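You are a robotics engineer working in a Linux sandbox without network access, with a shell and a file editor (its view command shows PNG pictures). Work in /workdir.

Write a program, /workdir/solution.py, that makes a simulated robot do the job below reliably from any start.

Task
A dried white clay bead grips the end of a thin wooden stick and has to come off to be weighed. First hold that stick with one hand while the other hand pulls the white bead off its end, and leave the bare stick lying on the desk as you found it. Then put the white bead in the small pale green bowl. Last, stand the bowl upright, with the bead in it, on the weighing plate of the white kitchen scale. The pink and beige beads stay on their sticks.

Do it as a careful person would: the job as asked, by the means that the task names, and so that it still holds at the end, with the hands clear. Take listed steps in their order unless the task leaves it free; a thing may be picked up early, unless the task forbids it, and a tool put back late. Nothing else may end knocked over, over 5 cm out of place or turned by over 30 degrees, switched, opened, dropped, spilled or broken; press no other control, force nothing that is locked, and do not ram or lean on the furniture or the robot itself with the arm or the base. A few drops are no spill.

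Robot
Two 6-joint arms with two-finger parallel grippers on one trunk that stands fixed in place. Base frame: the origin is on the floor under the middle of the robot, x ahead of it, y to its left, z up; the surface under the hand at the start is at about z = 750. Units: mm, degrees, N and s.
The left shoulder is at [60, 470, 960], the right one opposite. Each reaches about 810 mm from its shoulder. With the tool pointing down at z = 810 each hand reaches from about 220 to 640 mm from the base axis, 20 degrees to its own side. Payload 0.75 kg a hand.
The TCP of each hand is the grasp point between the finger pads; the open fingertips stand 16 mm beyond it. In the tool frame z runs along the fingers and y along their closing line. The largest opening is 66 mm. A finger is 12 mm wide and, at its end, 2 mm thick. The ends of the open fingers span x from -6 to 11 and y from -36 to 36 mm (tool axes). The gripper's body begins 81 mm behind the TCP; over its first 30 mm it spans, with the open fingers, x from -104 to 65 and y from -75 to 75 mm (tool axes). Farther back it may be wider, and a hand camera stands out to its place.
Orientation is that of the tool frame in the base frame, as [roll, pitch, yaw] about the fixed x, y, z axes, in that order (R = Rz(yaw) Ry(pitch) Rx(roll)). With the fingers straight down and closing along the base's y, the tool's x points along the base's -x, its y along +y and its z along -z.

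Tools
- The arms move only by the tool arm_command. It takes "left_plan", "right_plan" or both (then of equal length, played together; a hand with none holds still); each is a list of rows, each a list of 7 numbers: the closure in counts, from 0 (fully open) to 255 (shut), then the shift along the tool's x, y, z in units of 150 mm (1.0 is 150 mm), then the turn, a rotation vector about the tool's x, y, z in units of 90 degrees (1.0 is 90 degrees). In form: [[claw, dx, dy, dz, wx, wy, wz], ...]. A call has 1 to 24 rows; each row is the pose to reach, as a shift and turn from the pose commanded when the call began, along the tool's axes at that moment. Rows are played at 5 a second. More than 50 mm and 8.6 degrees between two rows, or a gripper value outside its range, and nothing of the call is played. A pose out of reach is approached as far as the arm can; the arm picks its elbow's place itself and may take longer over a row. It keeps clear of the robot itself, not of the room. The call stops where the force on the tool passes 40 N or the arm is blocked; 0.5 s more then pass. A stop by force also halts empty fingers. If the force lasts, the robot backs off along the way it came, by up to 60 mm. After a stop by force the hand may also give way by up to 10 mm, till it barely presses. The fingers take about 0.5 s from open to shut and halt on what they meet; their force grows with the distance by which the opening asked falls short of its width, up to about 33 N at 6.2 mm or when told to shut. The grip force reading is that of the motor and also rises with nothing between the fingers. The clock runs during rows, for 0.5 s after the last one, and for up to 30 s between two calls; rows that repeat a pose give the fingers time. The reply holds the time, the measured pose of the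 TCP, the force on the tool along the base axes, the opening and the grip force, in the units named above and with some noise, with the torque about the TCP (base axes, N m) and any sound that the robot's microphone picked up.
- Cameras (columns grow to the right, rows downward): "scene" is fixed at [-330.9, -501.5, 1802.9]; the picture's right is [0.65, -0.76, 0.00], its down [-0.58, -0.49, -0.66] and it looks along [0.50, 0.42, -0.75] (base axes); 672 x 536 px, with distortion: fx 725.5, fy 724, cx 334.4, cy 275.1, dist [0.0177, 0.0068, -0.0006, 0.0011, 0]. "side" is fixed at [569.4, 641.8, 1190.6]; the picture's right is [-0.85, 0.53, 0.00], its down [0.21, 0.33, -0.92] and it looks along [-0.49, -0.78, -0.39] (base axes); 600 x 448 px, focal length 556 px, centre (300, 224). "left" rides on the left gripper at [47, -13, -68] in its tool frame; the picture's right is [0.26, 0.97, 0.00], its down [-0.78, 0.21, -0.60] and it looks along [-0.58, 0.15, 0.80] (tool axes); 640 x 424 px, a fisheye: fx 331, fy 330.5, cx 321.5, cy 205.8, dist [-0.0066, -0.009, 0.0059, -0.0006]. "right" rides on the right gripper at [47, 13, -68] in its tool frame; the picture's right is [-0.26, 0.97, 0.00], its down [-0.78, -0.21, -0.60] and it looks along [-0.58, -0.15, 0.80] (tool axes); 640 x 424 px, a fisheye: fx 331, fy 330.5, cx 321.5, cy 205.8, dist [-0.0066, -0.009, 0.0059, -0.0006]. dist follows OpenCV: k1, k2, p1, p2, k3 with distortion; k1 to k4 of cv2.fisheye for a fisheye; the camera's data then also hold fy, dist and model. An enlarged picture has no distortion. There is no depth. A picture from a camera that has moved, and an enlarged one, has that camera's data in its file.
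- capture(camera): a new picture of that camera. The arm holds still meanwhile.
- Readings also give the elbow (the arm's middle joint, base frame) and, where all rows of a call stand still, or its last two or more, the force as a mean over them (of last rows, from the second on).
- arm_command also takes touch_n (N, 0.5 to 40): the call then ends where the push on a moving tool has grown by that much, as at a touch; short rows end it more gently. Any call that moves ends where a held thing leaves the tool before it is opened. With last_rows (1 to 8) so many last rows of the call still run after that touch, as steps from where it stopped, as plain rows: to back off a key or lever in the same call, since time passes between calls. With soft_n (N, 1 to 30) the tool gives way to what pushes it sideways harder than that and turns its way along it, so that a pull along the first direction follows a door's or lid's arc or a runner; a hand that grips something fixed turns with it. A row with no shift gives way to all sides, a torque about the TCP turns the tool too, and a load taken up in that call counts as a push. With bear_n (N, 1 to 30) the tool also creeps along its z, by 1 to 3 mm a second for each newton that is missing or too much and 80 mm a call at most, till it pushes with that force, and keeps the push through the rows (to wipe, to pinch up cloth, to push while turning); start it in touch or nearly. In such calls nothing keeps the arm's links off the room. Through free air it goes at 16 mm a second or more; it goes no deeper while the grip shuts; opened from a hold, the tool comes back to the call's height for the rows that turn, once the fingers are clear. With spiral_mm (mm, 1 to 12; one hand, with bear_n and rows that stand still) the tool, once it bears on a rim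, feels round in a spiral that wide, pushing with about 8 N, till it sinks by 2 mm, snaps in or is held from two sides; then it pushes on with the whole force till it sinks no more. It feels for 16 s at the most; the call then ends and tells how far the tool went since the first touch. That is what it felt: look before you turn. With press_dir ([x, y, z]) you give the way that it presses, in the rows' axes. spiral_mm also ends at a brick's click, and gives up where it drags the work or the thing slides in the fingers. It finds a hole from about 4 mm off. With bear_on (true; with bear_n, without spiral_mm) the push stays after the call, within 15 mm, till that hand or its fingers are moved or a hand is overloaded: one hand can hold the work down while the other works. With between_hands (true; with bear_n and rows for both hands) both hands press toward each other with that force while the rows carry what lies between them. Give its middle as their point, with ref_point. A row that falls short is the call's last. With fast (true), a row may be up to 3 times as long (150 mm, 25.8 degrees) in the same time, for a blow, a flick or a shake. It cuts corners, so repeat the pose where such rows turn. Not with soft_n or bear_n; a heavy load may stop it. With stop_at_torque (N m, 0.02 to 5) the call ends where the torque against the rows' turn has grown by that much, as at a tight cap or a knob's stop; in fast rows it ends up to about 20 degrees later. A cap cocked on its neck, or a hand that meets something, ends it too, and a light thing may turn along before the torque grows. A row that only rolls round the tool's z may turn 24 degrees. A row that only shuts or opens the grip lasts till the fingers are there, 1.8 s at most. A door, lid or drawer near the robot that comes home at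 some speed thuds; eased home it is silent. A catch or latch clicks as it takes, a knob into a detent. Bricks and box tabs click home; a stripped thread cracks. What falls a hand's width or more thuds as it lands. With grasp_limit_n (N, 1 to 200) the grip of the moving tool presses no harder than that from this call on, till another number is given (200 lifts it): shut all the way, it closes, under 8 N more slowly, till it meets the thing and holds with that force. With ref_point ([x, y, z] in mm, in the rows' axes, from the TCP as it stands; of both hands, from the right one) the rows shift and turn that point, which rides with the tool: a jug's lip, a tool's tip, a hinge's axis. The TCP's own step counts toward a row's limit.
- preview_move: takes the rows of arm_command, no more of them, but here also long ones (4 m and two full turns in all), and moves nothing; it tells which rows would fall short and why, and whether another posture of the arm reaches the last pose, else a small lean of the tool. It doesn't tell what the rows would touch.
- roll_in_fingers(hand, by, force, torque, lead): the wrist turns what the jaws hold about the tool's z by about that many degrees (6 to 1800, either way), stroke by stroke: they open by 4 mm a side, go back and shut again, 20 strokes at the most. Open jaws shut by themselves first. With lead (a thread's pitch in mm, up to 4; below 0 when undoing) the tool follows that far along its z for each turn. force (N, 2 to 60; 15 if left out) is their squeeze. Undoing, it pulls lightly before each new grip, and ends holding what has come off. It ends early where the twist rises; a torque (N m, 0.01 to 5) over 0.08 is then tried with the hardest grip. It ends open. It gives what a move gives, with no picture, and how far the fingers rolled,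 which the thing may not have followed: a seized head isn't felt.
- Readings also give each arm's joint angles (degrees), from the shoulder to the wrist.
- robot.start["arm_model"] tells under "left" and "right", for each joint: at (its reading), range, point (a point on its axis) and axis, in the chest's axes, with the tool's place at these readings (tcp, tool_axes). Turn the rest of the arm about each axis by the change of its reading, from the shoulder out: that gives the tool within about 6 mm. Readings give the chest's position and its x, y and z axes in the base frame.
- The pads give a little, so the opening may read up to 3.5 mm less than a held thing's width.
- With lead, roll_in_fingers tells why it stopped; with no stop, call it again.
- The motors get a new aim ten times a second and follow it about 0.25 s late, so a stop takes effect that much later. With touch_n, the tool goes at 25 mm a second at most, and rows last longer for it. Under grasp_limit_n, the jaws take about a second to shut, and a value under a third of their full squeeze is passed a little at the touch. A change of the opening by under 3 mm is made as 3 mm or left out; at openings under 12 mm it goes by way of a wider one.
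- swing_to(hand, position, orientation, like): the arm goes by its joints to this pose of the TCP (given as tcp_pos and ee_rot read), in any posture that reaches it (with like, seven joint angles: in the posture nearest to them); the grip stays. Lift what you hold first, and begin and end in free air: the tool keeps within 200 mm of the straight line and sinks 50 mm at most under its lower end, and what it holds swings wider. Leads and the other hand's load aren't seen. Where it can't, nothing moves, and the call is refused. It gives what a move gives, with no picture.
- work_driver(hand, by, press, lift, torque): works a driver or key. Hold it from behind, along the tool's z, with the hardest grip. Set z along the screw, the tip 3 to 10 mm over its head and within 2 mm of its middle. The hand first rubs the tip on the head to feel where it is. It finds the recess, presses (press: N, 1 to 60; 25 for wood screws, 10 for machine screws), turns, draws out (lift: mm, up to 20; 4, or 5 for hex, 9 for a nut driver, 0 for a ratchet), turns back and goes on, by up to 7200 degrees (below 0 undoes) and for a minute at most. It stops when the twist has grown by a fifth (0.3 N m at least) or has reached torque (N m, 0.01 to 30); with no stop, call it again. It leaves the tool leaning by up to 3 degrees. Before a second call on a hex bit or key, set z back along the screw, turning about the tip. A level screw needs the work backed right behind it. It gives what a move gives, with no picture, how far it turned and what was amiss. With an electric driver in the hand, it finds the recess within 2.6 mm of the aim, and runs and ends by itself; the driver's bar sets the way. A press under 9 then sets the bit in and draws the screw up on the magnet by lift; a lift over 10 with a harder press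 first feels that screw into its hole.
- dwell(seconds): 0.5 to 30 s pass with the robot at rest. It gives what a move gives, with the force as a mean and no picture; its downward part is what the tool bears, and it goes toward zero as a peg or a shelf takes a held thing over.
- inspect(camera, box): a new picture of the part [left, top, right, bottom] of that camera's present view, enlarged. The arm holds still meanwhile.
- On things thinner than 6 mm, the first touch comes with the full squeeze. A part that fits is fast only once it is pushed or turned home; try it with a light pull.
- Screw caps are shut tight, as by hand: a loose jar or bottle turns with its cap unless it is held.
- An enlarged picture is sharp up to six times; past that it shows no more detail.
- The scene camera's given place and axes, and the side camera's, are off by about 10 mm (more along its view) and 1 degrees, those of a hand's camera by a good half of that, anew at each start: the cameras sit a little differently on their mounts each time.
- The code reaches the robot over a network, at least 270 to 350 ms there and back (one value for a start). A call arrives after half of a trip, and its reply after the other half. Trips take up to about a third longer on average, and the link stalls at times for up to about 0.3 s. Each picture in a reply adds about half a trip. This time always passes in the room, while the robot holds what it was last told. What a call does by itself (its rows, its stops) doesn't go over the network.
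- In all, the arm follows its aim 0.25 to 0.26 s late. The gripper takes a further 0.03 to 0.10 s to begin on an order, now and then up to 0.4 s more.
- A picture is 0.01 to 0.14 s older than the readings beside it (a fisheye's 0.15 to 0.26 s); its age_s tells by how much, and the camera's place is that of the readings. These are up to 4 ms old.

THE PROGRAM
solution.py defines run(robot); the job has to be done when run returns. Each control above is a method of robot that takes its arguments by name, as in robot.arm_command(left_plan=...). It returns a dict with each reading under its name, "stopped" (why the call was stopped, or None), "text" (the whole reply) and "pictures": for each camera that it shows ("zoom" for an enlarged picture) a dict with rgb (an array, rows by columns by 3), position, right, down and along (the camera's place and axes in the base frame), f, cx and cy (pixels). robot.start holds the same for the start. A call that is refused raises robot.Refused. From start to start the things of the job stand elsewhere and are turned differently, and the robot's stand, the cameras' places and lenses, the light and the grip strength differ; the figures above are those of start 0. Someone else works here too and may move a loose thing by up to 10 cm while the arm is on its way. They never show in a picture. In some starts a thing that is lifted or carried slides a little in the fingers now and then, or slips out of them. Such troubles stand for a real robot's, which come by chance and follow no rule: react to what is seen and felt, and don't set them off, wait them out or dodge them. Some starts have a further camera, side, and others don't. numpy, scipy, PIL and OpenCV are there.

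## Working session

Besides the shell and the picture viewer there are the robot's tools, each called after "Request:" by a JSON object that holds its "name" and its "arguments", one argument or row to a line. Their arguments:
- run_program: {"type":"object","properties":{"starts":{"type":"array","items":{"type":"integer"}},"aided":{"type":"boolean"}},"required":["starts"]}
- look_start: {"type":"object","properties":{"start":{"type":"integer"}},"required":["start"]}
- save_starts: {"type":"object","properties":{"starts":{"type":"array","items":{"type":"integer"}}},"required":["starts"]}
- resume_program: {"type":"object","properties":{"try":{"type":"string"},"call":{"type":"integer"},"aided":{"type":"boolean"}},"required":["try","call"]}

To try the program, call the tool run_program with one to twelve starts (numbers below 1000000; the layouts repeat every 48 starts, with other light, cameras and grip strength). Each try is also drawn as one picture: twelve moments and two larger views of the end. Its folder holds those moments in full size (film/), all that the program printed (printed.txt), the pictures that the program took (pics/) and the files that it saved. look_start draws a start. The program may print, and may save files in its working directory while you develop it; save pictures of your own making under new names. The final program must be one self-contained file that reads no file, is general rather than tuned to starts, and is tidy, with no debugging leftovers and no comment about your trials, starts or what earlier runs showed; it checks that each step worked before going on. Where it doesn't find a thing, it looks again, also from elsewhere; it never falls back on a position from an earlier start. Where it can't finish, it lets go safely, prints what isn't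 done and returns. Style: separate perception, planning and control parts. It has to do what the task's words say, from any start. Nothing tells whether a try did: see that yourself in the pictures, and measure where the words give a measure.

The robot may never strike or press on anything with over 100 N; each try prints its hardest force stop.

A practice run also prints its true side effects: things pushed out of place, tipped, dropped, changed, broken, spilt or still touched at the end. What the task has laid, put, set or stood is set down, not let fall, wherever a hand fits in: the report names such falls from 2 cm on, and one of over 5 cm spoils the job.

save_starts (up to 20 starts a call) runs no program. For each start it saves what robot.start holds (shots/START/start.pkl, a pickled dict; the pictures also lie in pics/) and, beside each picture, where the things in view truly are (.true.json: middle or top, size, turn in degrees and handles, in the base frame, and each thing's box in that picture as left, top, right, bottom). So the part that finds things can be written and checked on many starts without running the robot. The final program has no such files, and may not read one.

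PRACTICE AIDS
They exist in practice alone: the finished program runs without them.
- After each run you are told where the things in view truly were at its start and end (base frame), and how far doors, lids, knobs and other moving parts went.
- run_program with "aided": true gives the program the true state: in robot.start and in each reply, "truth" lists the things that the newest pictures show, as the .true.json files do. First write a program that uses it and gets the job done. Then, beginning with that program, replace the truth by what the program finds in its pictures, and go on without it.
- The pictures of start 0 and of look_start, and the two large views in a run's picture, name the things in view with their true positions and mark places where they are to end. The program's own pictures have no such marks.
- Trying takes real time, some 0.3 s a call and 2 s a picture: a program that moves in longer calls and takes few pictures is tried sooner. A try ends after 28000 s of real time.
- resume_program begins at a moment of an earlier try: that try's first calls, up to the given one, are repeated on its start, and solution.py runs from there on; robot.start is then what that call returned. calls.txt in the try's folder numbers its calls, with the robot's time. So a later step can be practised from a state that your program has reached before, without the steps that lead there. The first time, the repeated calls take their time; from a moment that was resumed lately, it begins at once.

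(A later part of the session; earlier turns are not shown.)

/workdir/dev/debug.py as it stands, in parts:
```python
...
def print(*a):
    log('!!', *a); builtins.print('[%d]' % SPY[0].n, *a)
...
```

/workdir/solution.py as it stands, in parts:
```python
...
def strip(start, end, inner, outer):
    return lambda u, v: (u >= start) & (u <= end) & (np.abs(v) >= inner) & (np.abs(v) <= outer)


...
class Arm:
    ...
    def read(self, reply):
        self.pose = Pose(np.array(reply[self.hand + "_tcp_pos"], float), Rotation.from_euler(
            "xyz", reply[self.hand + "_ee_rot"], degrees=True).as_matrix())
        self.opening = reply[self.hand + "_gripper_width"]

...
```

View /tmp/ends039.png

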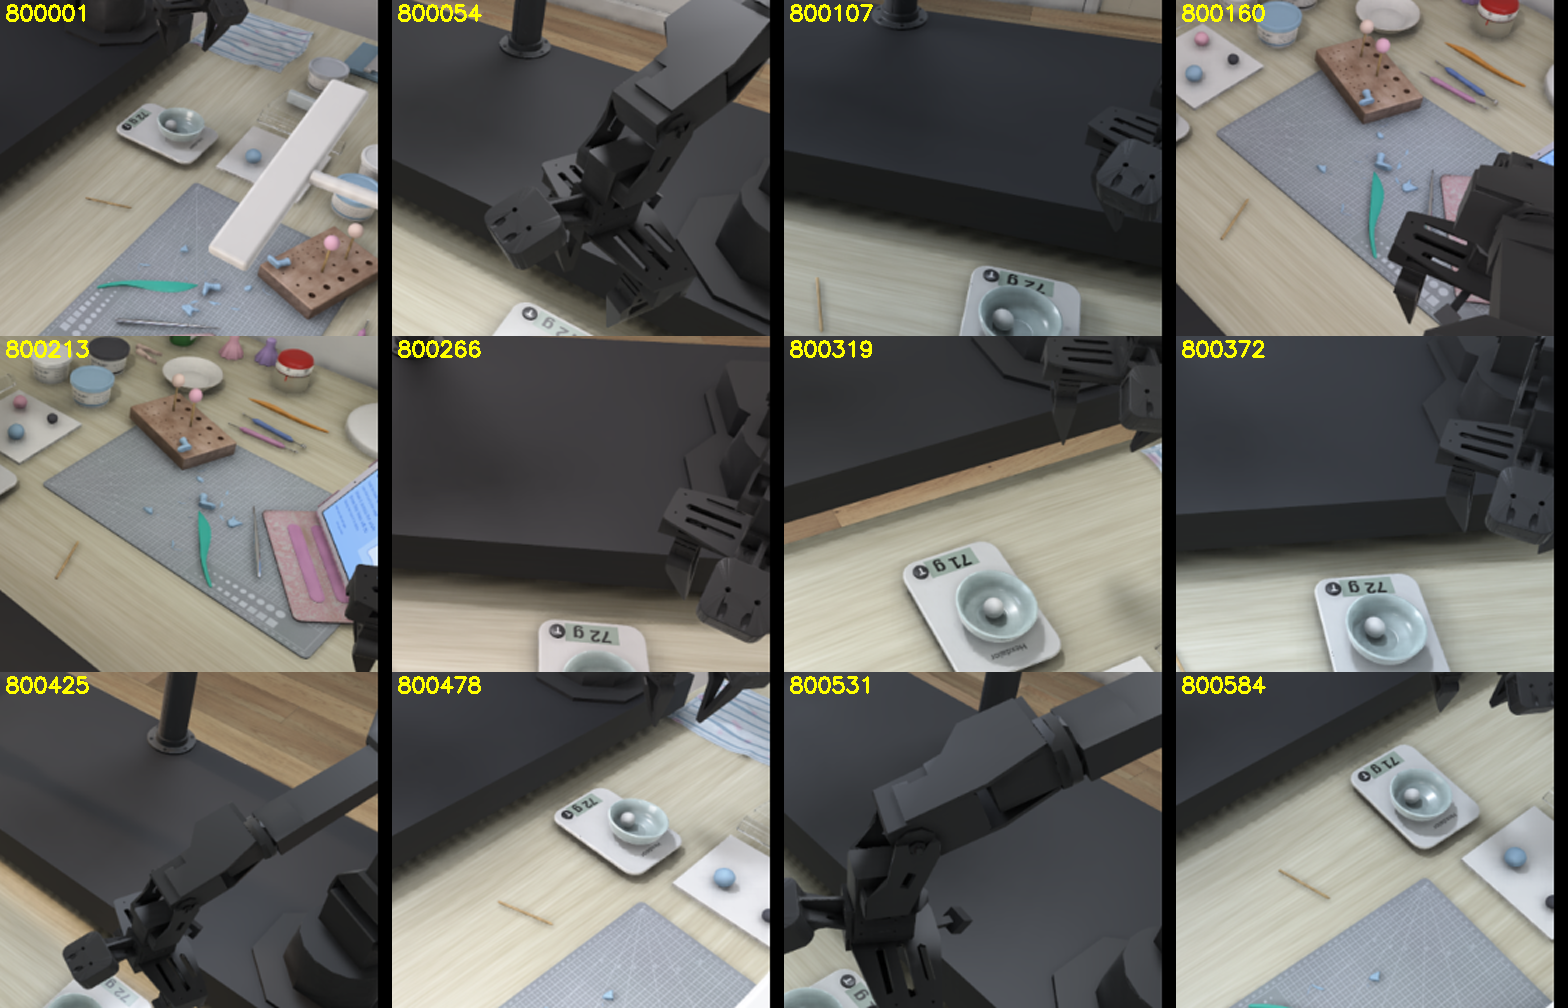

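```bash
cd /workdir && python3 - <<'E'
import glob, numpy as np, cv2
tiles=[]
for r in sorted(glob.glob('/workdir/runs/039_*')):
    im=cv2.resize(cv2.imread(sorted(glob.glob(r+'/pics/*_left.png'))[-1]),(384,254),interpolation=cv2.INTER_AREA)
    tiles.append(cv2.putText(im,r[-6:],(5,245),0,0.7,(0,255,255),2))
cv2.imwrite('/tmp/ends039b.png',np.vstack([np.hstack(tiles[i:i+4]) for i in range(0,12,4)]))
E
python3 - <<'E'
import ast,re
s=open('/workdir/solution.py').read(); t=ast.parse(s)
names=[n.name for n in ast.walk(t) if isinstance(n,(ast.FunctionDef,ast.ClassDef))]+[x.id for n in t.body if isinstance(n,ast.Assign) for x in ast.walk(n) if isinstance(x,ast.Name) and isinstance(x.ctx,ast.Store)]
print('unused:',[n for n in set(names) if len(re.findall(r'\b'+n+r'\b',s))<2])
print([l for l in s.split('\n') if l.startswith(('import','from'))])
print([l.strip() for l in s.split('\n') if 'print(' in l or 'open(' in l])
E
```

```text
unused: []
['from collections import namedtuple', 'import cv2', 'import numpy as np', 'from scipy.optimize import least_squares', 'from scipy.spatial.transform import Rotation']
['print("Not done: %s." % self.steps[step])', 'print("While trying to %s: %s." % (purpose, setback))']
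```

View /tmp/ends039b.png

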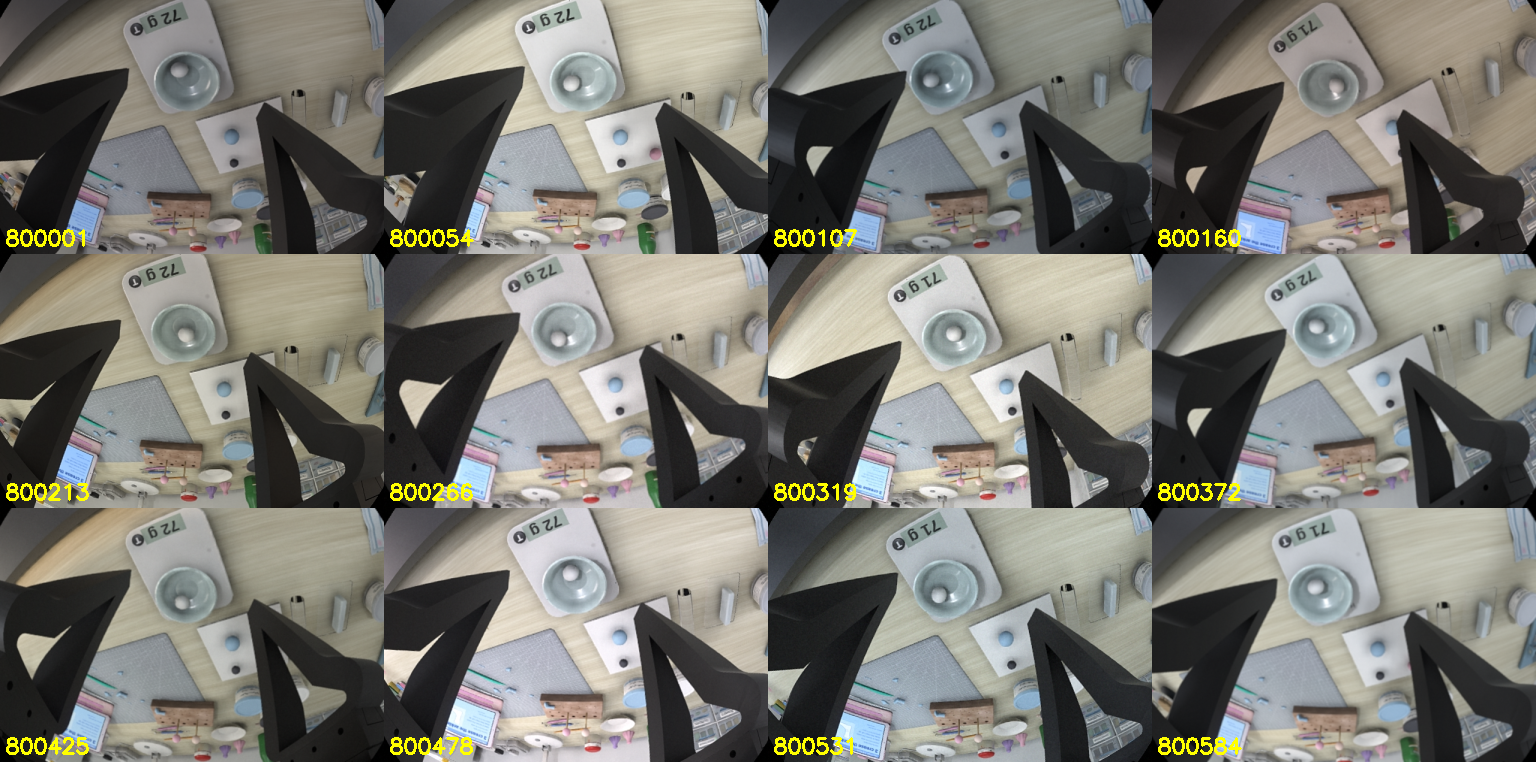

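Request:
{"name": "run_program", "arguments": {
  "starts": [800637,800690,800743,800796,800849,800902,800955,801008,801061,801114,801167,801220]
}}

```text
start 800637: the program ran to its end; ended at 207 s after 126 calls; force stops 0; side effects: none; picture: runs/040_start800637/film.png
truly, at the start (base frame, mm): white bead stick middle [333.0, -14.0, 756.0], turned -90.0 degrees; white clay bead middle [296.0, -29.0, 760.0], turned -90.0 degrees; bead bowl top [327.0, -240.0, 757.0], turned -154.0 degrees; bead bowl middle [327.0, -240.0, 767.0], turned -154.0 degrees; kitchen scale pan top [328.0, 200.0, 768.0], turned -90.0 degrees; kitchen scale tare button middle [247.0, 161.0, 769.0], slid to -0.0 (shut 0.0, open 2.0); kitchen scale middle [310.0, 200.0, 759.0], turned -90.0 degrees; blue clay ball middle [465.0, 235.0, 769.0]; pointed clay offcut middle [485.0, -29.0, 755.0]; black clay ball middle [538.0, 225.0, 765.0]; white work tile middle [495.0, 260.0, 753.0], turned -88.0 degrees; clay trimming middle [455.0, -94.0, 754.0], turned -90.0 degrees; lamp head middle [652.0, -190.0, 1115.0], turned to 15.0 degrees (shut 0.0, open 30.0); smooth clay boot middle [613.0, 11.0, 783.0]; pink clay ball middle [530.0, 295.0, 768.0]; green modelling tool middle [483.0, -128.0, 756.0], turned 37.0 degrees
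truly, at the end (base frame, mm): white bead stick middle [332.0, -17.0, 752.0], turned -69.0 degrees; white clay bead middle [325.0, 206.0, 785.0], turned -47.0 degrees; bead bowl top [338.0, 201.0, 775.0], turned -153.0 degrees; bead bowl middle [338.0, 201.0, 785.0], turned -153.0 degrees; kitchen scale pan top [328.0, 200.0, 768.0], turned -90.0 degrees; kitchen scale middle [310.0, 200.0, 759.0], turned -90.0 degrees; kitchen scale tare button middle [247.0, 161.0, 769.0], slid to -0.0 (shut 0.0, open 2.0); blue clay ball middle [465.0, 235.0, 769.0]; clear clay roller middle [495.0, 363.0, 762.0], turned -89.0 degrees; clear rolling paddle middle [465.0, 445.0, 767.0], turned -94.0 degrees; tablet back key middle [545.0, -356.0, 827.0], slid to -0.0 (shut 0.0, open 1.0); tablet next key middle [557.0, -368.0, 852.0], slid to -0.0 (shut 0.0, open 1.0); tablet power key middle [527.0, -337.0, 787.0], slid to -0.0 (shut 0.0, open 1.0); white work tile middle [495.0, 260.0, 753.0], turned -88.0 degrees; large display base middle [500.0, -510.0, 802.0], turned -90.0 degrees; turntable plate middle [500.0, -510.0, 791.0], turned to -0.0 degrees (shut 0.0, open 360.0)
truly, parts that move: kitchen scale tare button slides from 0 (shut) to 2 (open) mm: -0 at the start, -0 to -0 on the way, -0 at the end; lamp head turns from 0 (shut) to 30 (open) degrees: 15 at the start, 15 to 15 on the way, 15 at the end; tablet power key slides from 0 (shut) to 1 (open) mm: -0 at the start, -0 to -0 on the way, -0 at the end; turntable plate turns from 0 (shut) to 360 (open) degrees: -0 at the start, -0 to -0 on the way, -0 at the end; tablet holder turns from 0 (shut) to -45 (open) degrees: 0.1 at the start, 0.1 to 0.1 on the way, 0.1 at the end; tablet back key slides from 0 (shut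) to 1 (open) mm: -0 at the start, -0 to -0 on the way, -0 at the end; tablet next key slides from 0 (shut) to 1 (open) mm: -0 at the start, -0 to -0 on the way, -0 at the end

start 800690: the program ran to its end; ended at 210 s after 128 calls; force stops 0; side effects: none; picture: runs/040_start800690/film.png
truly, at the start (base frame, mm): white bead stick middle [333.0, -14.0, 756.0], turned -90.0 degrees; white clay bead middle [296.0, -29.0, 760.0], turned -90.0 degrees; bead bowl top [238.0, -203.0, 757.0], turned -28.0 degrees; bead bowl middle [238.0, -203.0, 767.0], turned -28.0 degrees; kitchen scale pan top [328.0, 200.0, 768.0], turned -90.0 degrees; tablet next key middle [557.0, -368.0, 852.0], slid to -0.0 (shut 0.0, open 1.0); tablet back key middle [545.0, -356.0, 827.0], slid to -0.0 (shut 0.0, open 1.0); lamp head middle [652.0, -190.0, 1115.0], turned to 15.0 degrees (shut 0.0, open 30.0); tablet power key middle [527.0, -337.0, 787.0], slid to -0.0 (shut 0.0, open 1.0); white tablet middle [608.0, -294.0, 818.0], turned -136.0 degrees; tablet holder middle [611.0, -297.0, 817.0], turned to 0.1 degrees (shut 0.0, open -45.0); steel detail rod middle [544.0, -170.0, 756.0], turned 36.0 degrees; pink tablet case middle [578.0, -262.0, 756.0], turned -136.0 degrees; green modelling tool middle [483.0, -128.0, 756.0], turned 37.0 degrees; kitchen scale tare button middle [247.0, 161.0, 769.0], slid to -0.0 (shut 0.0, open 2.0); clay trimming middle [455.0, -94.0, 754.0], turned -90.0 degrees
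truly, at the end (base frame, mm): white bead stick middle [333.0, -14.0, 752.0], turned -70.0 degrees; white clay bead middle [315.0, 210.0, 786.0], turned -37.0 degrees; bead bowl top [319.0, 199.0, 775.0], turned 23.0 degrees; bead bowl middle [319.0, 199.0, 785.0], turned 23.0 degrees; kitchen scale pan top [328.0, 200.0, 768.0], turned -90.0 degrees; kitchen scale middle [310.0, 200.0, 759.0], turned -90.0 degrees; blue clay ball middle [465.0, 235.0, 769.0]; kitchen scale tare button middle [247.0, 161.0, 769.0], slid to -0.0 (shut 0.0, open 2.0); clear clay roller middle [495.0, 363.0, 762.0], turned -89.0 degrees; clear rolling paddle middle [465.0, 445.0, 767.0], turned -94.0 degrees; tablet back key middle [545.0, -356.0, 827.0], slid to -0.0 (shut 0.0, open 1.0); tablet next key middle [557.0, -368.0, 852.0], slid to -0.0 (shut 0.0, open 1.0); tablet power key middle [527.0, -337.0, 787.0], slid to -0.0 (shut 0.0, open 1.0); white work tile middle [495.0, 260.0, 753.0], turned -88.0 degrees; pink clay ball middle [530.0, 295.0, 768.0]; large display base middle [500.0, -510.0, 802.0], turned -90.0 degrees
truly, parts that move: tablet next key slides from 0 (shut) to 1 (open) mm: -0 at the start, -0 to -0 on the way, -0 at the end; tablet back key slides from 0 (shut) to 1 (open) mm: -0 at the start, -0 to -0 on the way, -0 at the end; lamp head turns from 0 (shut) to 30 (open) degrees: 15 at the start, 15 to 15 on the way, 15 at the end; tablet power key slides from 0 (shut) to 1 (open) mm: -0 at the start, -0 to -0 on the way, -0 at the end; tablet holder turns from 0 (shut) to -45 (open) degrees: 0.1 at the start, 0.1 to 0.1 on the way, 0.1 at the end; kitchen scale tare button slides from 0 (shut) to 2 (open) mm: -0 at the start, -0 to -0 on the way, -0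 at the end; turntable plate turns from 0 (shut) to 360 (open) degrees: -0 at the start, -0 to -0 on the way, -0 at the end

start 800743: the program ran to its end; ended at 215 s after 121 calls; force stops 0; side effects: none; picture: runs/040_start800743/film.png
truly, at the start (base frame, mm): white bead stick middle [333.0, -14.0, 756.0], turned -90.0 degrees; white clay bead middle [296.0, -29.0, 760.0], turned -90.0 degrees; bead bowl top [241.0, -247.0, 757.0], turned 52.0 degrees; bead bowl middle [241.0, -247.0, 767.0], turned 52.0 degrees; kitchen scale pan top [328.0, 200.0, 768.0], turned -90.0 degrees; tablet next key middle [557.0, -368.0, 852.0], slid to -0.0 (shut 0.0, open 1.0); tablet back key middle [545.0, -356.0, 827.0], slid to -0.0 (shut 0.0, open 1.0); tablet power key middle [527.0, -337.0, 787.0], slid to -0.0 (shut 0.0, open 1.0); kitchen scale tare button middle [247.0, 161.0, 769.0], slid to -0.0 (shut 0.0, open 2.0); kitchen scale middle [310.0, 200.0, 759.0], turned -90.0 degrees; large display base middle [500.0, -510.0, 802.0], turned -90.0 degrees; white tablet middle [608.0, -294.0, 818.0], turned -136.0 degrees; tablet holder middle [611.0, -297.0, 817.0], turned to 0.1 degrees (shut 0.0, open -45.0); turntable plate middle [500.0, -510.0, 791.0], turned to -0.0 degrees (shut 0.0, open 360.0); pointed clay offcut middle [485.0, -29.0, 755.0]; blue clay ball middle [465.0, 235.0, 769.0]
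truly, at the end (base frame, mm): white bead stick middle [331.0, -14.0, 752.0], turned -69.0 degrees; white clay bead middle [322.0, 210.0, 786.0], turned -38.0 degrees; bead bowl top [335.0, 204.0, 775.0], turned 116.0 degrees; bead bowl middle [335.0, 204.0, 785.0], turned 116.0 degrees; kitchen scale pan top [328.0, 200.0, 768.0], turned -90.0 degrees; kitchen scale middle [310.0, 200.0, 759.0], turned -90.0 degrees; kitchen scale tare button middle [247.0, 161.0, 769.0], slid to -0.0 (shut 0.0, open 2.0); blue clay ball middle [465.0, 235.0, 769.0]; clear clay roller middle [495.0, 363.0, 762.0], turned -89.0 degrees; clear rolling paddle middle [465.0, 445.0, 767.0], turned -94.0 degrees; tablet back key middle [545.0, -356.0, 827.0], slid to -0.0 (shut 0.0, open 1.0); tablet next key middle [557.0, -368.0, 852.0], slid to -0.0 (shut 0.0, open 1.0); tablet power key middle [527.0, -337.0, 787.0], slid to -0.0 (shut 0.0, open 1.0); white work tile middle [495.0, 260.0, 753.0], turned -88.0 degrees; large display base middle [500.0, -510.0, 802.0], turned -90.0 degrees; turntable plate middle [500.0, -510.0, 791.0], turned to -0.0 degrees (shut 0.0, open 360.0)
truly, parts that move: tablet next key slides from 0 (shut) to 1 (open) mm: -0 at the start, -0 to -0 on the way, -0 at the end; tablet back key slides from 0 (shut) to 1 (open) mm: -0 at the start, -0 to -0 on the way, -0 at the end; tablet power key slides from 0 (shut) to 1 (open) mm: -0 at the start, -0 to -0 on the way, -0 at the end; kitchen scale tare button slides from 0 (shut) to 2 (open) mm: -0 at the start, -0 to -0 on the way, -0 at the end; tablet holder turns from 0 (shut) to -45 (open) degrees: 0.1 at the start, 0.1 to 0.1 on the way, 0.1 at the end; turntable plate turns from 0 (shut) to 360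 (open) degrees: -0 at the start, -0 to -0 on the way, -0 at the end

start 800796: the program ran to its end; ended at 215 s after 125 calls; force stops 0; side effects: none; picture: runs/040_start800796/film.png
truly, at the start (base frame, mm): white bead stick middle [333.0, 86.0, 756.0], turned -90.0 degrees; white clay bead middle [296.0, 71.0, 760.0], turned -90.0 degrees; bead bowl top [277.0, -229.0, 757.0], turned -41.0 degrees; bead bowl middle [277.0, -229.0, 767.0], turned -41.0 degrees; kitchen scale pan top [328.0, 300.0, 768.0], turned -90.0 degrees; kitchen scale tare button middle [247.0, 261.0, 769.0], slid to -0.0 (shut 0.0, open 2.0); tablet next key middle [557.0, -268.0, 852.0], slid to -0.0 (shut 0.0, open 1.0); tablet back key middle [545.0, -256.0, 827.0], slid to -0.0 (shut 0.0, open 1.0); tablet power key middle [527.0, -237.0, 787.0], slid to -0.0 (shut 0.0, open 1.0); lamp head middle [652.0, -90.0, 1115.0], turned to 15.0 degrees (shut 0.0, open 30.0); kitchen scale middle [310.0, 300.0, 759.0], turned -90.0 degrees; green modelling tool middle [483.0, -28.0, 756.0], turned 37.0 degrees; clay trimming middle [455.0, 6.0, 754.0], turned -90.0 degrees; pointed clay offcut middle [485.0, 71.0, 755.0]; steel detail rod middle [544.0, -70.0, 756.0], turned 36.0 degrees; white tablet middle [608.0, -194.0, 818.0], turned -136.0 degrees
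truly, at the end (base frame, mm): white bead stick middle [333.0, 84.0, 752.0], turned -68.0 degrees; white clay bead middle [320.0, 280.0, 785.0], turned -12.0 degrees; bead bowl top [329.0, 295.0, 775.0], turned -39.0 degrees; bead bowl middle [329.0, 295.0, 785.0], turned -39.0 degrees; kitchen scale pan top [328.0, 300.0, 768.0], turned -90.0 degrees; kitchen scale middle [310.0, 300.0, 759.0], turned -90.0 degrees; kitchen scale tare button middle [247.0, 261.0, 769.0], slid to -0.0 (shut 0.0, open 2.0); blue clay ball middle [465.0, 335.0, 769.0]; large display base middle [500.0, -410.0, 802.0], turned -90.0 degrees; turntable plate middle [500.0, -410.0, 791.0], turned to -0.0 degrees (shut 0.0, open 360.0); white work tile middle [495.0, 360.0, 753.0], turned -88.0 degrees; tablet next key middle [557.0, -268.0, 852.0], slid to -0.0 (shut 0.0, open 1.0); tablet back key middle [545.0, -256.0, 827.0], slid to -0.0 (shut 0.0, open 1.0); modelling turntable middle [500.0, -410.0, 766.0], turned -90.0 degrees; clear clay roller middle [495.0, 463.0, 762.0], turned -89.0 degrees; pink clay ball middle [530.0, 395.0, 768.0]
truly, parts that move: kitchen scale tare button slides from 0 (shut) to 2 (open) mm: -0 at the start, -0 to -0 on the way, -0 at the end; tablet next key slides from 0 (shut) to 1 (open) mm: -0 at the start, -0 to -0 on the way, -0 at the end; tablet back key slides from 0 (shut) to 1 (open) mm: -0 at the start, -0 to -0 on the way, -0 at the end; tablet power key slides from 0 (shut) to 1 (open) mm: -0 at the start, -0 to -0 on the way, -0 at the end; lamp head turns from 0 (shut) to 30 (open) degrees: 15 at the start, 15 to 15 on the way, 15 at the end; turntable plate turns from 0 (shut) to 360 (open) degrees: -0 at the start, -0 to -0 on the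 way, -0 at the end

start 800849: the program ran to its end; ended at 175 s after 104 calls; force stops 0; side effects: none; picture: runs/040_start800849/film.png
truly, at the start (base frame, mm): white bead stick middle [333.0, -14.0, 756.0], turned -90.0 degrees; white clay bead middle [296.0, -29.0, 760.0], turned -90.0 degrees; bead bowl top [303.0, -165.0, 757.0], turned -148.0 degrees; bead bowl middle [303.0, -165.0, 767.0], turned -148.0 degrees; kitchen scale pan top [328.0, 200.0, 768.0], turned -90.0 degrees; kitchen scale tare button middle [247.0, 161.0, 769.0], slid to -0.0 (shut 0.0, open 2.0); kitchen scale middle [310.0, 200.0, 759.0], turned -90.0 degrees; blue clay ball middle [465.0, 235.0, 769.0]; pointed clay offcut middle [485.0, -29.0, 755.0]; tablet next key middle [557.0, -368.0, 852.0], slid to -0.0 (shut 0.0, open 1.0); tablet back key middle [545.0, -356.0, 827.0], slid to -0.0 (shut 0.0, open 1.0); clay trimming middle [455.0, -94.0, 754.0], turned -90.0 degrees; black clay ball middle [538.0, 225.0, 765.0]; white work tile middle [495.0, 260.0, 753.0], turned -88.0 degrees; tablet power key middle [527.0, -337.0, 787.0], slid to -0.0 (shut 0.0, open 1.0); green modelling tool middle [483.0, -128.0, 756.0], turned 37.0 degrees
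truly, at the end (base frame, mm): white bead stick middle [331.0, -17.0, 752.0], turned -71.0 degrees; white clay bead middle [322.0, 166.0, 785.0], turned 44.0 degrees; bead bowl top [321.0, 182.0, 775.0], turned -153.0 degrees; bead bowl middle [321.0, 182.0, 785.0], turned -153.0 degrees; kitchen scale pan top [328.0, 200.0, 768.0], turned -90.0 degrees; kitchen scale middle [310.0, 200.0, 759.0], turned -90.0 degrees; blue clay ball middle [465.0, 235.0, 769.0]; clear clay roller middle [495.0, 363.0, 762.0], turned -89.0 degrees; kitchen scale tare button middle [247.0, 161.0, 769.0], slid to -0.0 (shut 0.0, open 2.0); clear rolling paddle middle [465.0, 445.0, 767.0], turned -94.0 degrees; tablet back key middle [545.0, -356.0, 827.0], slid to -0.0 (shut 0.0, open 1.0); tablet next key middle [557.0, -368.0, 852.0], slid to -0.0 (shut 0.0, open 1.0); tablet power key middle [527.0, -337.0, 787.0], slid to -0.0 (shut 0.0, open 1.0); white work tile middle [495.0, 260.0, 753.0], turned -88.0 degrees; pink clay ball middle [530.0, 295.0, 768.0]; large display base middle [500.0, -510.0, 802.0], turned -90.0 degrees
truly, parts that move: kitchen scale tare button slides from 0 (shut) to 2 (open) mm: -0 at the start, -0 to -0 on the way, -0 at the end; tablet next key slides from 0 (shut) to 1 (open) mm: -0 at the start, -0 to -0 on the way, -0 at the end; tablet back key slides from 0 (shut) to 1 (open) mm: -0 at the start, -0 to -0 on the way, -0 at the end; tablet power key slides from 0 (shut) to 1 (open) mm: -0 at the start, -0 to -0 on the way, -0 at the end; turntable plate turns from 0 (shut) to 360 (open) degrees: -0 at the start, -0 to -0 on the way, -0 at the end

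start 800902: the program ran to its end; ended at 165 s after 100 calls; force stops 0; side effects: none; picture: runs/040_start800902/film.png
truly, at the start (base frame, mm): white bead stick middle [383.0, 36.0, 756.0], turned -90.0 degrees; white clay bead middle [346.0, 21.0, 760.0], turned -90.0 degrees; bead bowl top [267.0, -114.0, 757.0], turned 176.0 degrees; bead bowl middle [267.0, -114.0, 767.0], turned 176.0 degrees; kitchen scale pan top [378.0, 250.0, 768.0], turned -90.0 degrees; kitchen scale tare button middle [297.0, 211.0, 769.0], slid to -0.0 (shut 0.0, open 2.0); kitchen scale middle [360.0, 250.0, 759.0], turned -90.0 degrees; blue clay ball middle [515.0, 285.0, 769.0]; green modelling tool middle [533.0, -78.0, 756.0], turned 37.0 degrees; tablet back key middle [595.0, -306.0, 827.0], slid to -0.0 (shut 0.0, open 1.0); tablet next key middle [607.0, -318.0, 852.0], slid to -0.0 (shut 0.0, open 1.0); tablet power key middle [577.0, -287.0, 787.0], slid to -0.0 (shut 0.0, open 1.0); steel detail rod middle [594.0, -120.0, 756.0], turned 36.0 degrees; white work tile middle [545.0, 310.0, 753.0], turned -88.0 degrees; white tablet middle [658.0, -244.0, 818.0], turned -136.0 degrees; black clay ball middle [588.0, 275.0, 765.0]
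truly, at the end (base frame, mm): white bead stick middle [383.0, 35.0, 752.0], turned -69.0 degrees; white clay bead middle [389.0, 246.0, 785.0], turned 77.0 degrees; bead bowl top [376.0, 245.0, 775.0], turned -146.0 degrees; bead bowl middle [376.0, 245.0, 785.0], turned -146.0 degrees; kitchen scale pan top [378.0, 250.0, 768.0], turned -90.0 degrees; kitchen scale middle [360.0, 250.0, 759.0], turned -90.0 degrees; kitchen scale tare button middle [297.0, 211.0, 769.0], slid to -0.0 (shut 0.0, open 2.0); blue clay ball middle [515.0, 285.0, 769.0]; white work tile middle [545.0, 310.0, 753.0], turned -88.0 degrees; clear clay roller middle [545.0, 413.0, 762.0], turned -89.0 degrees; large display base middle [550.0, -460.0, 802.0], turned -90.0 degrees; turntable plate middle [550.0, -460.0, 791.0], turned to -0.0 degrees (shut 0.0, open 360.0); tablet back key middle [595.0, -306.0, 827.0], slid to -0.0 (shut 0.0, open 1.0); clear rolling paddle middle [515.0, 495.0, 767.0], turned -94.0 degrees; tablet next key middle [607.0, -318.0, 852.0], slid to -0.0 (shut 0.0, open 1.0); tablet power key middle [577.0, -287.0, 787.0], slid to -0.0 (shut 0.0, open 1.0)
truly, parts that move: kitchen scale tare button slides from 0 (shut) to 2 (open) mm: -0 at the start, -0 to -0 on the way, -0 at the end; tablet back key slides from 0 (shut) to 1 (open) mm: -0 at the start, -0 to -0 on the way, -0 at the end; tablet next key slides from 0 (shut) to 1 (open) mm: -0 at the start, -0 to -0 on the way, -0 at the end; tablet power key slides from 0 (shut) to 1 (open) mm: -0 at the start, -0 to -0 on the way, -0 at the end; turntable plate turns from 0 (shut) to 360 (open) degrees: -0 at the start, -0 to -0 on the way, -0 at the end

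start 800955: the program ran to its end; ended at 166 s after 99 calls; force stops 0; side effects: none; picture: runs/040_start800955/film.png
truly, at the start (base frame, mm): white bead stick middle [383.0, 86.0, 756.0], turned -90.0 degrees; white clay bead middle [346.0, 71.0, 760.0], turned -90.0 degrees; bead bowl top [311.0, -70.0, 757.0], turned -35.0 degrees; bead bowl middle [311.0, -70.0, 767.0], turned -35.0 degrees; kitchen scale pan top [378.0, 300.0, 768.0], turned -90.0 degrees; blue clay ball middle [515.0, 335.0, 769.0]; kitchen scale middle [360.0, 300.0, 759.0], turned -90.0 degrees; tablet back key middle [595.0, -256.0, 827.0], slid to -0.0 (shut 0.0, open 1.0); green modelling tool middle [533.0, -28.0, 756.0], turned 37.0 degrees; tablet next key middle [607.0, -268.0, 852.0], slid to -0.0 (shut 0.0, open 1.0); tablet power key middle [577.0, -237.0, 787.0], slid to -0.0 (shut 0.0, open 1.0); clay trimming middle [505.0, 6.0, 754.0], turned -90.0 degrees; white work tile middle [545.0, 360.0, 753.0], turned -88.0 degrees; black clay ball middle [588.0, 325.0, 765.0]; steel detail rod middle [594.0, -70.0, 756.0], turned 36.0 degrees; kitchen scale tare button middle [297.0, 261.0, 769.0], slid to -0.0 (shut 0.0, open 2.0)
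truly, at the end (base frame, mm): white bead stick middle [383.0, 85.0, 752.0], turned -69.0 degrees; white clay bead middle [363.0, 317.0, 786.0], turned -68.0 degrees; bead bowl top [371.0, 303.0, 775.0], turned -57.0 degrees; bead bowl middle [371.0, 303.0, 785.0], turned -57.0 degrees; kitchen scale pan top [378.0, 300.0, 768.0], turned -90.0 degrees; kitchen scale middle [360.0, 300.0, 759.0], turned -90.0 degrees; kitchen scale tare button middle [297.0, 261.0, 769.0], slid to -0.0 (shut 0.0, open 2.0); blue clay ball middle [515.0, 335.0, 769.0]; large display base middle [550.0, -410.0, 802.0], turned -90.0 degrees; turntable plate middle [550.0, -410.0, 791.0], turned to -0.0 degrees (shut 0.0, open 360.0); modelling turntable middle [550.0, -410.0, 766.0], turned -90.0 degrees; white work tile middle [545.0, 360.0, 753.0], turned -88.0 degrees; tablet back key middle [595.0, -256.0, 827.0], slid to -0.0 (shut 0.0, open 1.0); tablet next key middle [607.0, -268.0, 852.0], slid to -0.0 (shut 0.0, open 1.0); tablet power key middle [577.0, -237.0, 787.0], slid to -0.0 (shut 0.0, open 1.0); pink paint pan middle [500.0, -535.0, 756.0], turned -90.0 degrees
truly, parts that move: tablet back key slides from 0 (shut) to 1 (open) mm: -0 at the start, -0 to -0 on the way, -0 at the end; tablet next key slides from 0 (shut) to 1 (open) mm: -0 at the start, -0 to -0 on the way, -0 at the end; tablet power key slides from 0 (shut) to 1 (open) mm: -0 at the start, -0 to -0 on the way, -0 at the end; kitchen scale tare button slides from 0 (shut) to 2 (open) mm: -0 at the start, -0 to -0 on the way, -0 at the end; turntable plate turns from 0 (shut) to 360 (open) degrees: -0 at the start, -0 to -0 on the way, -0 at the end

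start 801008: the program ran to its end; ended at 184 s after 104 calls; force stops 0; side effects: none; picture: runs/040_start801008/film.png
truly, at the start (base frame, mm): white bead stick middle [333.0, 36.0, 756.0], turned -90.0 degrees; white clay bead middle [296.0, 21.0, 760.0], turned -90.0 degrees; bead bowl top [241.0, -150.0, 757.0], turned 8.0 degrees; bead bowl middle [241.0, -150.0, 767.0], turned 8.0 degrees; kitchen scale pan top [328.0, 250.0, 768.0], turned -90.0 degrees; green modelling tool middle [483.0, -78.0, 756.0], turned 37.0 degrees; lamp head middle [652.0, -140.0, 1115.0], turned to 15.0 degrees (shut 0.0, open 30.0); kitchen scale tare button middle [247.0, 211.0, 769.0], slid to -0.0 (shut 0.0, open 2.0); steel detail rod middle [544.0, -120.0, 756.0], turned 36.0 degrees; pointed clay offcut middle [485.0, 21.0, 755.0]; kitchen scale middle [310.0, 250.0, 759.0], turned -90.0 degrees; big clay offcut middle [552.0, -77.0, 755.0]; tablet power key middle [527.0, -287.0, 787.0], slid to -0.0 (shut 0.0, open 1.0); creased clay boot middle [553.0, -28.0, 758.0]; grey craft mat middle [565.0, -49.0, 751.0], turned -90.0 degrees; white tablet middle [608.0, -244.0, 818.0], turned -136.0 degrees
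truly, at the end (base frame, mm): white bead stick middle [331.0, 38.0, 752.0], turned -69.0 degrees; white clay bead middle [316.0, 255.0, 786.0], turned -29.0 degrees; bead bowl top [319.0, 254.0, 775.0], turned 48.0 degrees; bead bowl middle [319.0, 254.0, 785.0], turned 48.0 degrees; kitchen scale pan top [328.0, 250.0, 768.0], turned -90.0 degrees; kitchen scale middle [310.0, 250.0, 759.0], turned -90.0 degrees; kitchen scale tare button middle [247.0, 211.0, 769.0], slid to -0.0 (shut 0.0, open 2.0); blue clay ball middle [465.0, 285.0, 769.0]; tablet back key middle [545.0, -306.0, 827.0], slid to -0.0 (shut 0.0, open 1.0); tablet next key middle [557.0, -318.0, 852.0], slid to -0.0 (shut 0.0, open 1.0); white work tile middle [495.0, 310.0, 753.0], turned -88.0 degrees; large display base middle [500.0, -460.0, 802.0], turned -90.0 degrees; clear clay roller middle [495.0, 413.0, 762.0], turned -89.0 degrees; tablet power key middle [527.0, -287.0, 787.0], slid to -0.0 (shut 0.0, open 1.0); turntable plate middle [500.0, -460.0, 791.0], turned to -0.0 degrees (shut 0.0, open 360.0); pink clay ball middle [530.0, 345.0, 768.0]
truly, parts that move: lamp head turns from 0 (shut) to 30 (open) degrees: 15 at the start, 15 to 15 on the way, 15 at the end; kitchen scale tare button slides from 0 (shut) to 2 (open) mm: -0 at the start, -0 to -0 on the way, -0 at the end; tablet power key slides from 0 (shut) to 1 (open) mm: -0 at the start, -0 to -0 on the way, -0 at the end; tablet back key slides from 0 (shut) to 1 (open) mm: -0 at the start, -0 to -0 on the way, -0 at the end; tablet next key slides from 0 (shut) to 1 (open) mm: -0 at the start, -0 to -0 on the way, -0 at the end; turntable plate turns from 0 (shut) to 360 (open) degrees: -0 at the start, -0 to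 -0 on the way, -0 at the end; tablet holder turns from 0 (shut) to -45 (open) degrees: 0.1 at the start, 0.1 to 0.1 on the way, 0.1 at the end

start 801061: the program ran to its end; ended at 211 s after 124 calls; force stops 0; side effects: none; picture: runs/040_start801061/film.png
truly, at the start (base frame, mm): white bead stick middle [383.0, 36.0, 756.0], turned -90.0 degrees; white clay bead middle [346.0, 21.0, 760.0], turned -90.0 degrees; bead bowl top [306.0, -261.0, 757.0], turned 14.0 degrees; bead bowl middle [306.0, -261.0, 767.0], turned 14.0 degrees; kitchen scale pan top [378.0, 250.0, 768.0], turned -90.0 degrees; kitchen scale tare button middle [297.0, 211.0, 769.0], slid to -0.0 (shut 0.0, open 2.0); kitchen scale middle [360.0, 250.0, 759.0], turned -90.0 degrees; blue clay ball middle [515.0, 285.0, 769.0]; pointed clay offcut middle [535.0, 21.0, 755.0]; white work tile middle [545.0, 310.0, 753.0], turned -88.0 degrees; black clay ball middle [588.0, 275.0, 765.0]; clay trimming middle [505.0, -44.0, 754.0], turned -90.0 degrees; pink clay ball middle [580.0, 345.0, 768.0]; smooth clay boot middle [663.0, 61.0, 783.0]; green modelling tool middle [533.0, -78.0, 756.0], turned 37.0 degrees; creased clay boot middle [603.0, -28.0, 758.0]
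truly, at the end (base frame, mm): white bead stick middle [384.0, 36.0, 752.0], turned -69.0 degrees; white clay bead middle [391.0, 252.0, 786.0], turned -131.0 degrees; bead bowl top [376.0, 243.0, 775.0], turned 11.0 degrees; bead bowl middle [376.0, 243.0, 785.0], turned 11.0 degrees; kitchen scale pan top [378.0, 250.0, 768.0], turned -90.0 degrees; kitchen scale middle [360.0, 250.0, 759.0], turned -90.0 degrees; kitchen scale tare button middle [297.0, 211.0, 769.0], slid to -0.0 (shut 0.0, open 2.0); blue clay ball middle [515.0, 285.0, 769.0]; white work tile middle [545.0, 310.0, 753.0], turned -88.0 degrees; clear clay roller middle [545.0, 413.0, 762.0], turned -89.0 degrees; large display base middle [550.0, -460.0, 802.0], turned -90.0 degrees; turntable plate middle [550.0, -460.0, 791.0], turned to -0.0 degrees (shut 0.0, open 360.0); tablet back key middle [595.0, -306.0, 827.0], slid to -0.0 (shut 0.0, open 1.0); clear rolling paddle middle [515.0, 495.0, 767.0], turned -94.0 degrees; tablet next key middle [607.0, -318.0, 852.0], slid to -0.0 (shut 0.0, open 1.0); tablet power key middle [577.0, -287.0, 787.0], slid to -0.0 (shut 0.0, open 1.0)
truly, parts that move: kitchen scale tare button slides from 0 (shut) to 2 (open) mm: -0 at the start, -0 to -0 on the way, -0 at the end; tablet power key slides from 0 (shut) to 1 (open) mm: -0 at the start, -0 to -0 on the way, -0 at the end; turntable plate turns from 0 (shut) to 360 (open) degrees: -0 at the start, -0 to -0 on the way, -0 at the end; tablet back key slides from 0 (shut) to 1 (open) mm: -0 at the start, -0 to -0 on the way, -0 at the end; tablet next key slides from 0 (shut) to 1 (open) mm: -0 at the start, -0 to -0 on the way, -0 at the end

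start 801114: the program ran to its end; ended at 211 s after 124 calls; force stops 0; side effects: none; picture: runs/040_start801114/film.png
truly, at the start (base frame, mm): white bead stick middle [333.0, -14.0, 756.0], turned -90.0 degrees; white clay bead middle [296.0, -29.0, 760.0], turned -90.0 degrees; bead bowl top [286.0, -152.0, 757.0], turned 110.0 degrees; bead bowl middle [286.0, -152.0, 767.0], turned 110.0 degrees; kitchen scale pan top [328.0, 200.0, 768.0], turned -90.0 degrees; tablet next key middle [557.0, -368.0, 852.0], slid to -0.0 (shut 0.0, open 1.0); lamp head middle [652.0, -190.0, 1115.0], turned to 15.0 degrees (shut 0.0, open 30.0); tablet back key middle [545.0, -356.0, 827.0], slid to -0.0 (shut 0.0, open 1.0); kitchen scale tare button middle [247.0, 161.0, 769.0], slid to -0.0 (shut 0.0, open 2.0); kitchen scale middle [310.0, 200.0, 759.0], turned -90.0 degrees; tablet power key middle [527.0, -337.0, 787.0], slid to -0.0 (shut 0.0, open 1.0); green modelling tool middle [483.0, -128.0, 756.0], turned 37.0 degrees; white tablet middle [608.0, -294.0, 818.0], turned -136.0 degrees; steel detail rod middle [544.0, -170.0, 756.0], turned 36.0 degrees; tablet holder middle [611.0, -297.0, 817.0], turned to 0.1 degrees (shut 0.0, open -45.0); clay trimming middle [455.0, -94.0, 754.0], turned -90.0 degrees
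truly, at the end (base frame, mm): white bead stick middle [332.0, -18.0, 752.0], turned -68.0 degrees; white clay bead middle [327.0, 206.0, 786.0], turned 18.0 degrees; bead bowl top [331.0, 196.0, 775.0], turned 77.0 degrees; bead bowl middle [331.0, 196.0, 785.0], turned 77.0 degrees; kitchen scale pan top [328.0, 200.0, 768.0], turned -90.0 degrees; kitchen scale middle [310.0, 200.0, 759.0], turned -90.0 degrees; kitchen scale tare button middle [247.0, 161.0, 769.0], slid to -0.0 (shut 0.0, open 2.0); blue clay ball middle [465.0, 235.0, 769.0]; clear clay roller middle [495.0, 363.0, 762.0], turned -89.0 degrees; clear rolling paddle middle [465.0, 445.0, 767.0], turned -94.0 degrees; tablet back key middle [545.0, -356.0, 827.0], slid to -0.0 (shut 0.0, open 1.0); tablet next key middle [557.0, -368.0, 852.0], slid to -0.0 (shut 0.0, open 1.0); tablet power key middle [527.0, -337.0, 787.0], slid to -0.0 (shut 0.0, open 1.0); white work tile middle [495.0, 260.0, 753.0], turned -88.0 degrees; pink clay ball middle [530.0, 295.0, 768.0]; large display base middle [500.0, -510.0, 802.0], turned -90.0 degrees
truly, parts that move: tablet next key slides from 0 (shut) to 1 (open) mm: -0 at the start, -0 to -0 on the way, -0 at the end; lamp head turns from 0 (shut) to 30 (open) degrees: 15 at the start, 15 to 15 on the way, 15 at the end; tablet back key slides from 0 (shut) to 1 (open) mm: -0 at the start, -0 to -0 on the way, -0 at the end; kitchen scale tare button slides from 0 (shut) to 2 (open) mm: -0 at the start, -0 to -0 on the way, -0 at the end; tablet power key slides from 0 (shut) to 1 (open) mm: -0 at the start, -0 to -0 on the way, -0 at the end; tablet holder turns from 0 (shut) to -45 (open) degrees: 0.1 at the start, 0.1 to 0.1 on the way, 0.1 at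 the end; turntable plate turns from 0 (shut) to 360 (open) degrees: -0 at the start, -0 to -0 on the way, -0 at the end

start 801167: the program ran to its end; ended at 205 s after 126 calls; force stops 0; side effects: none; picture: runs/040_start801167/film.png
truly, at the start (base frame, mm): white bead stick middle [333.0, -14.0, 756.0], turned -90.0 degrees; white clay bead middle [296.0, -29.0, 760.0], turned -90.0 degrees; bead bowl top [243.0, -285.0, 757.0], turned 24.0 degrees; bead bowl middle [243.0, -285.0, 767.0], turned 24.0 degrees; kitchen scale pan top [328.0, 200.0, 768.0], turned -90.0 degrees; tablet next key middle [557.0, -368.0, 852.0], slid to -0.0 (shut 0.0, open 1.0); tablet back key middle [545.0, -356.0, 827.0], slid to -0.0 (shut 0.0, open 1.0); tablet power key middle [527.0, -337.0, 787.0], slid to -0.0 (shut 0.0, open 1.0); kitchen scale tare button middle [247.0, 161.0, 769.0], slid to -0.0 (shut 0.0, open 2.0); white tablet middle [608.0, -294.0, 818.0], turned -136.0 degrees; lamp head middle [652.0, -190.0, 1115.0], turned to 15.0 degrees (shut 0.0, open 30.0); tablet holder middle [611.0, -297.0, 817.0], turned to 0.1 degrees (shut 0.0, open -45.0); green modelling tool middle [483.0, -128.0, 756.0], turned 37.0 degrees; steel detail rod middle [544.0, -170.0, 756.0], turned 36.0 degrees; clay trimming middle [455.0, -94.0, 754.0], turned -90.0 degrees; kitchen scale middle [310.0, 200.0, 759.0], turned -90.0 degrees
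truly, at the end (base frame, mm): white bead stick middle [332.0, -15.0, 752.0], turned -69.0 degrees; white clay bead middle [330.0, 177.0, 785.0], turned 54.0 degrees; bead bowl top [323.0, 193.0, 775.0], turned 85.0 degrees; bead bowl middle [323.0, 193.0, 785.0], turned 85.0 degrees; kitchen scale pan top [328.0, 200.0, 768.0], turned -90.0 degrees; kitchen scale middle [310.0, 200.0, 759.0], turned -90.0 degrees; blue clay ball middle [465.0, 235.0, 769.0]; kitchen scale tare button middle [247.0, 161.0, 769.0], slid to -0.0 (shut 0.0, open 2.0); clear clay roller middle [495.0, 363.0, 762.0], turned -89.0 degrees; clear rolling paddle middle [465.0, 445.0, 767.0], turned -94.0 degrees; tablet back key middle [545.0, -356.0, 827.0], slid to -0.0 (shut 0.0, open 1.0); tablet next key middle [557.0, -368.0, 852.0], slid to -0.0 (shut 0.0, open 1.0); tablet power key middle [527.0, -337.0, 787.0], slid to -0.0 (shut 0.0, open 1.0); white work tile middle [495.0, 260.0, 753.0], turned -88.0 degrees; pink clay ball middle [530.0, 295.0, 768.0]; large display base middle [500.0, -510.0, 802.0], turned -90.0 degrees
truly, parts that move: tablet next key slides from 0 (shut) to 1 (open) mm: -0 at the start, -0 to -0 on the way, -0 at the end; tablet back key slides from 0 (shut) to 1 (open) mm: -0 at the start, -0 to -0 on the way, -0 at the end; tablet power key slides from 0 (shut) to 1 (open) mm: -0 at the start, -0 to -0 on the way, -0 at the end; kitchen scale tare button slides from 0 (shut) to 2 (open) mm: -0 at the start, -0 to -0 on the way, -0 at the end; lamp head turns from 0 (shut) to 30 (open) degrees: 15 at the start, 15 to 15 on the way, 15 at the end; tablet holder turns from 0 (shut) to -45 (open) degrees: 0.1 at the start, 0.1 to 0.1 on the way, 0.1 at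 the end; turntable plate turns from 0 (shut) to 360 (open) degrees: -0 at the start, -0 to -0 on the way, -0 at the end

start 801220: the program ran to its end; ended at 166 s after 97 calls; force stops 0; side effects: none; picture: runs/040_start801220/film.png
truly, at the start (base frame, mm): white bead stick middle [333.0, 36.0, 756.0], turned -90.0 degrees; white clay bead middle [296.0, 21.0, 760.0], turned -90.0 degrees; bead bowl top [320.0, -66.0, 757.0], turned -175.0 degrees; bead bowl middle [320.0, -66.0, 767.0], turned -175.0 degrees; kitchen scale pan top [328.0, 250.0, 768.0], turned -90.0 degrees; kitchen scale tare button middle [247.0, 211.0, 769.0], slid to -0.0 (shut 0.0, open 2.0); kitchen scale middle [310.0, 250.0, 759.0], turned -90.0 degrees; green modelling tool middle [483.0, -78.0, 756.0], turned 37.0 degrees; steel detail rod middle [544.0, -120.0, 756.0], turned 36.0 degrees; blue clay ball middle [465.0, 285.0, 769.0]; pointed clay offcut middle [485.0, 21.0, 755.0]; lamp head middle [652.0, -140.0, 1115.0], turned to 15.0 degrees (shut 0.0, open 30.0); tablet back key middle [545.0, -306.0, 827.0], slid to -0.0 (shut 0.0, open 1.0); tablet next key middle [557.0, -318.0, 852.0], slid to -0.0 (shut 0.0, open 1.0); tablet power key middle [527.0, -287.0, 787.0], slid to -0.0 (shut 0.0, open 1.0); big clay offcut middle [552.0, -77.0, 755.0]
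truly, at the end (base frame, mm): white bead stick middle [332.0, 34.0, 752.0], turned -69.0 degrees; white clay bead middle [329.0, 260.0, 785.0], turned 0.0 degrees; bead bowl top [331.0, 247.0, 775.0], turned -147.0 degrees; bead bowl middle [331.0, 247.0, 785.0], turned -147.0 degrees; kitchen scale pan top [328.0, 250.0, 768.0], turned -90.0 degrees; kitchen scale middle [310.0, 250.0, 759.0], turned -90.0 degrees; kitchen scale tare button middle [247.0, 211.0, 769.0], slid to -0.0 (shut 0.0, open 2.0); blue clay ball middle [465.0, 285.0, 769.0]; white work tile middle [495.0, 310.0, 753.0], turned -88.0 degrees; tablet back key middle [545.0, -306.0, 827.0], slid to -0.0 (shut 0.0, open 1.0); tablet next key middle [557.0, -318.0, 852.0], slid to -0.0 (shut 0.0, open 1.0); large display base middle [500.0, -460.0, 802.0], turned -90.0 degrees; clear clay roller middle [495.0, 413.0, 762.0], turned -89.0 degrees; turntable plate middle [500.0, -460.0, 791.0], turned to -0.0 degrees (shut 0.0, open 360.0); tablet power key middle [527.0, -287.0, 787.0], slid to -0.0 (shut 0.0, open 1.0); pink clay ball middle [530.0, 345.0, 768.0]
truly, parts that move: kitchen scale tare button slides from 0 (shut) to 2 (open) mm: -0 at the start, -0 to -0 on the way, -0 at the end; lamp head turns from 0 (shut) to 30 (open) degrees: 15 at the start, 15 to 15 on the way, 15 at the end; tablet back key slides from 0 (shut) to 1 (open) mm: -0 at the start, -0 to -0 on the way, -0 at the end; tablet next key slides from 0 (shut) to 1 (open) mm: -0 at the start, -0 to -0 on the way, -0 at the end; tablet power key slides from 0 (shut) to 1 (open) mm: -0 at the start, -0 to -0 on the way, -0 at the end; turntable plate turns from 0 (shut) to 360 (open) degrees: -0 at the start, -0 to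 -0 on the way, -0 at the end
```

```bash
cd /workdir && cmp solution.py runs/040_start801220/solution.py && echo same-as-run && cat runs/040_*/printed.txt | wc -c && python3 - <<'E'
import glob, numpy as np, cv2
tiles=[]
for r in sorted(glob.glob('/workdir/runs/040_*')):
    im=cv2.resize(cv2.imread(sorted(glob.glob(r+'/pics/*_left.png'))[-1]),(384,254),interpolation=cv2.INTER_AREA)
    tiles.append(cv2.putText(im,r[-6:],(5,245),0,0.7,(0,255,255),2))
cv2.imwrite('/tmp/ends040.png',np.vstack([np.hstack(tiles[i:i+4]) for i in range(0,12,4)]))
E
```

```text
same-as-run
0
```

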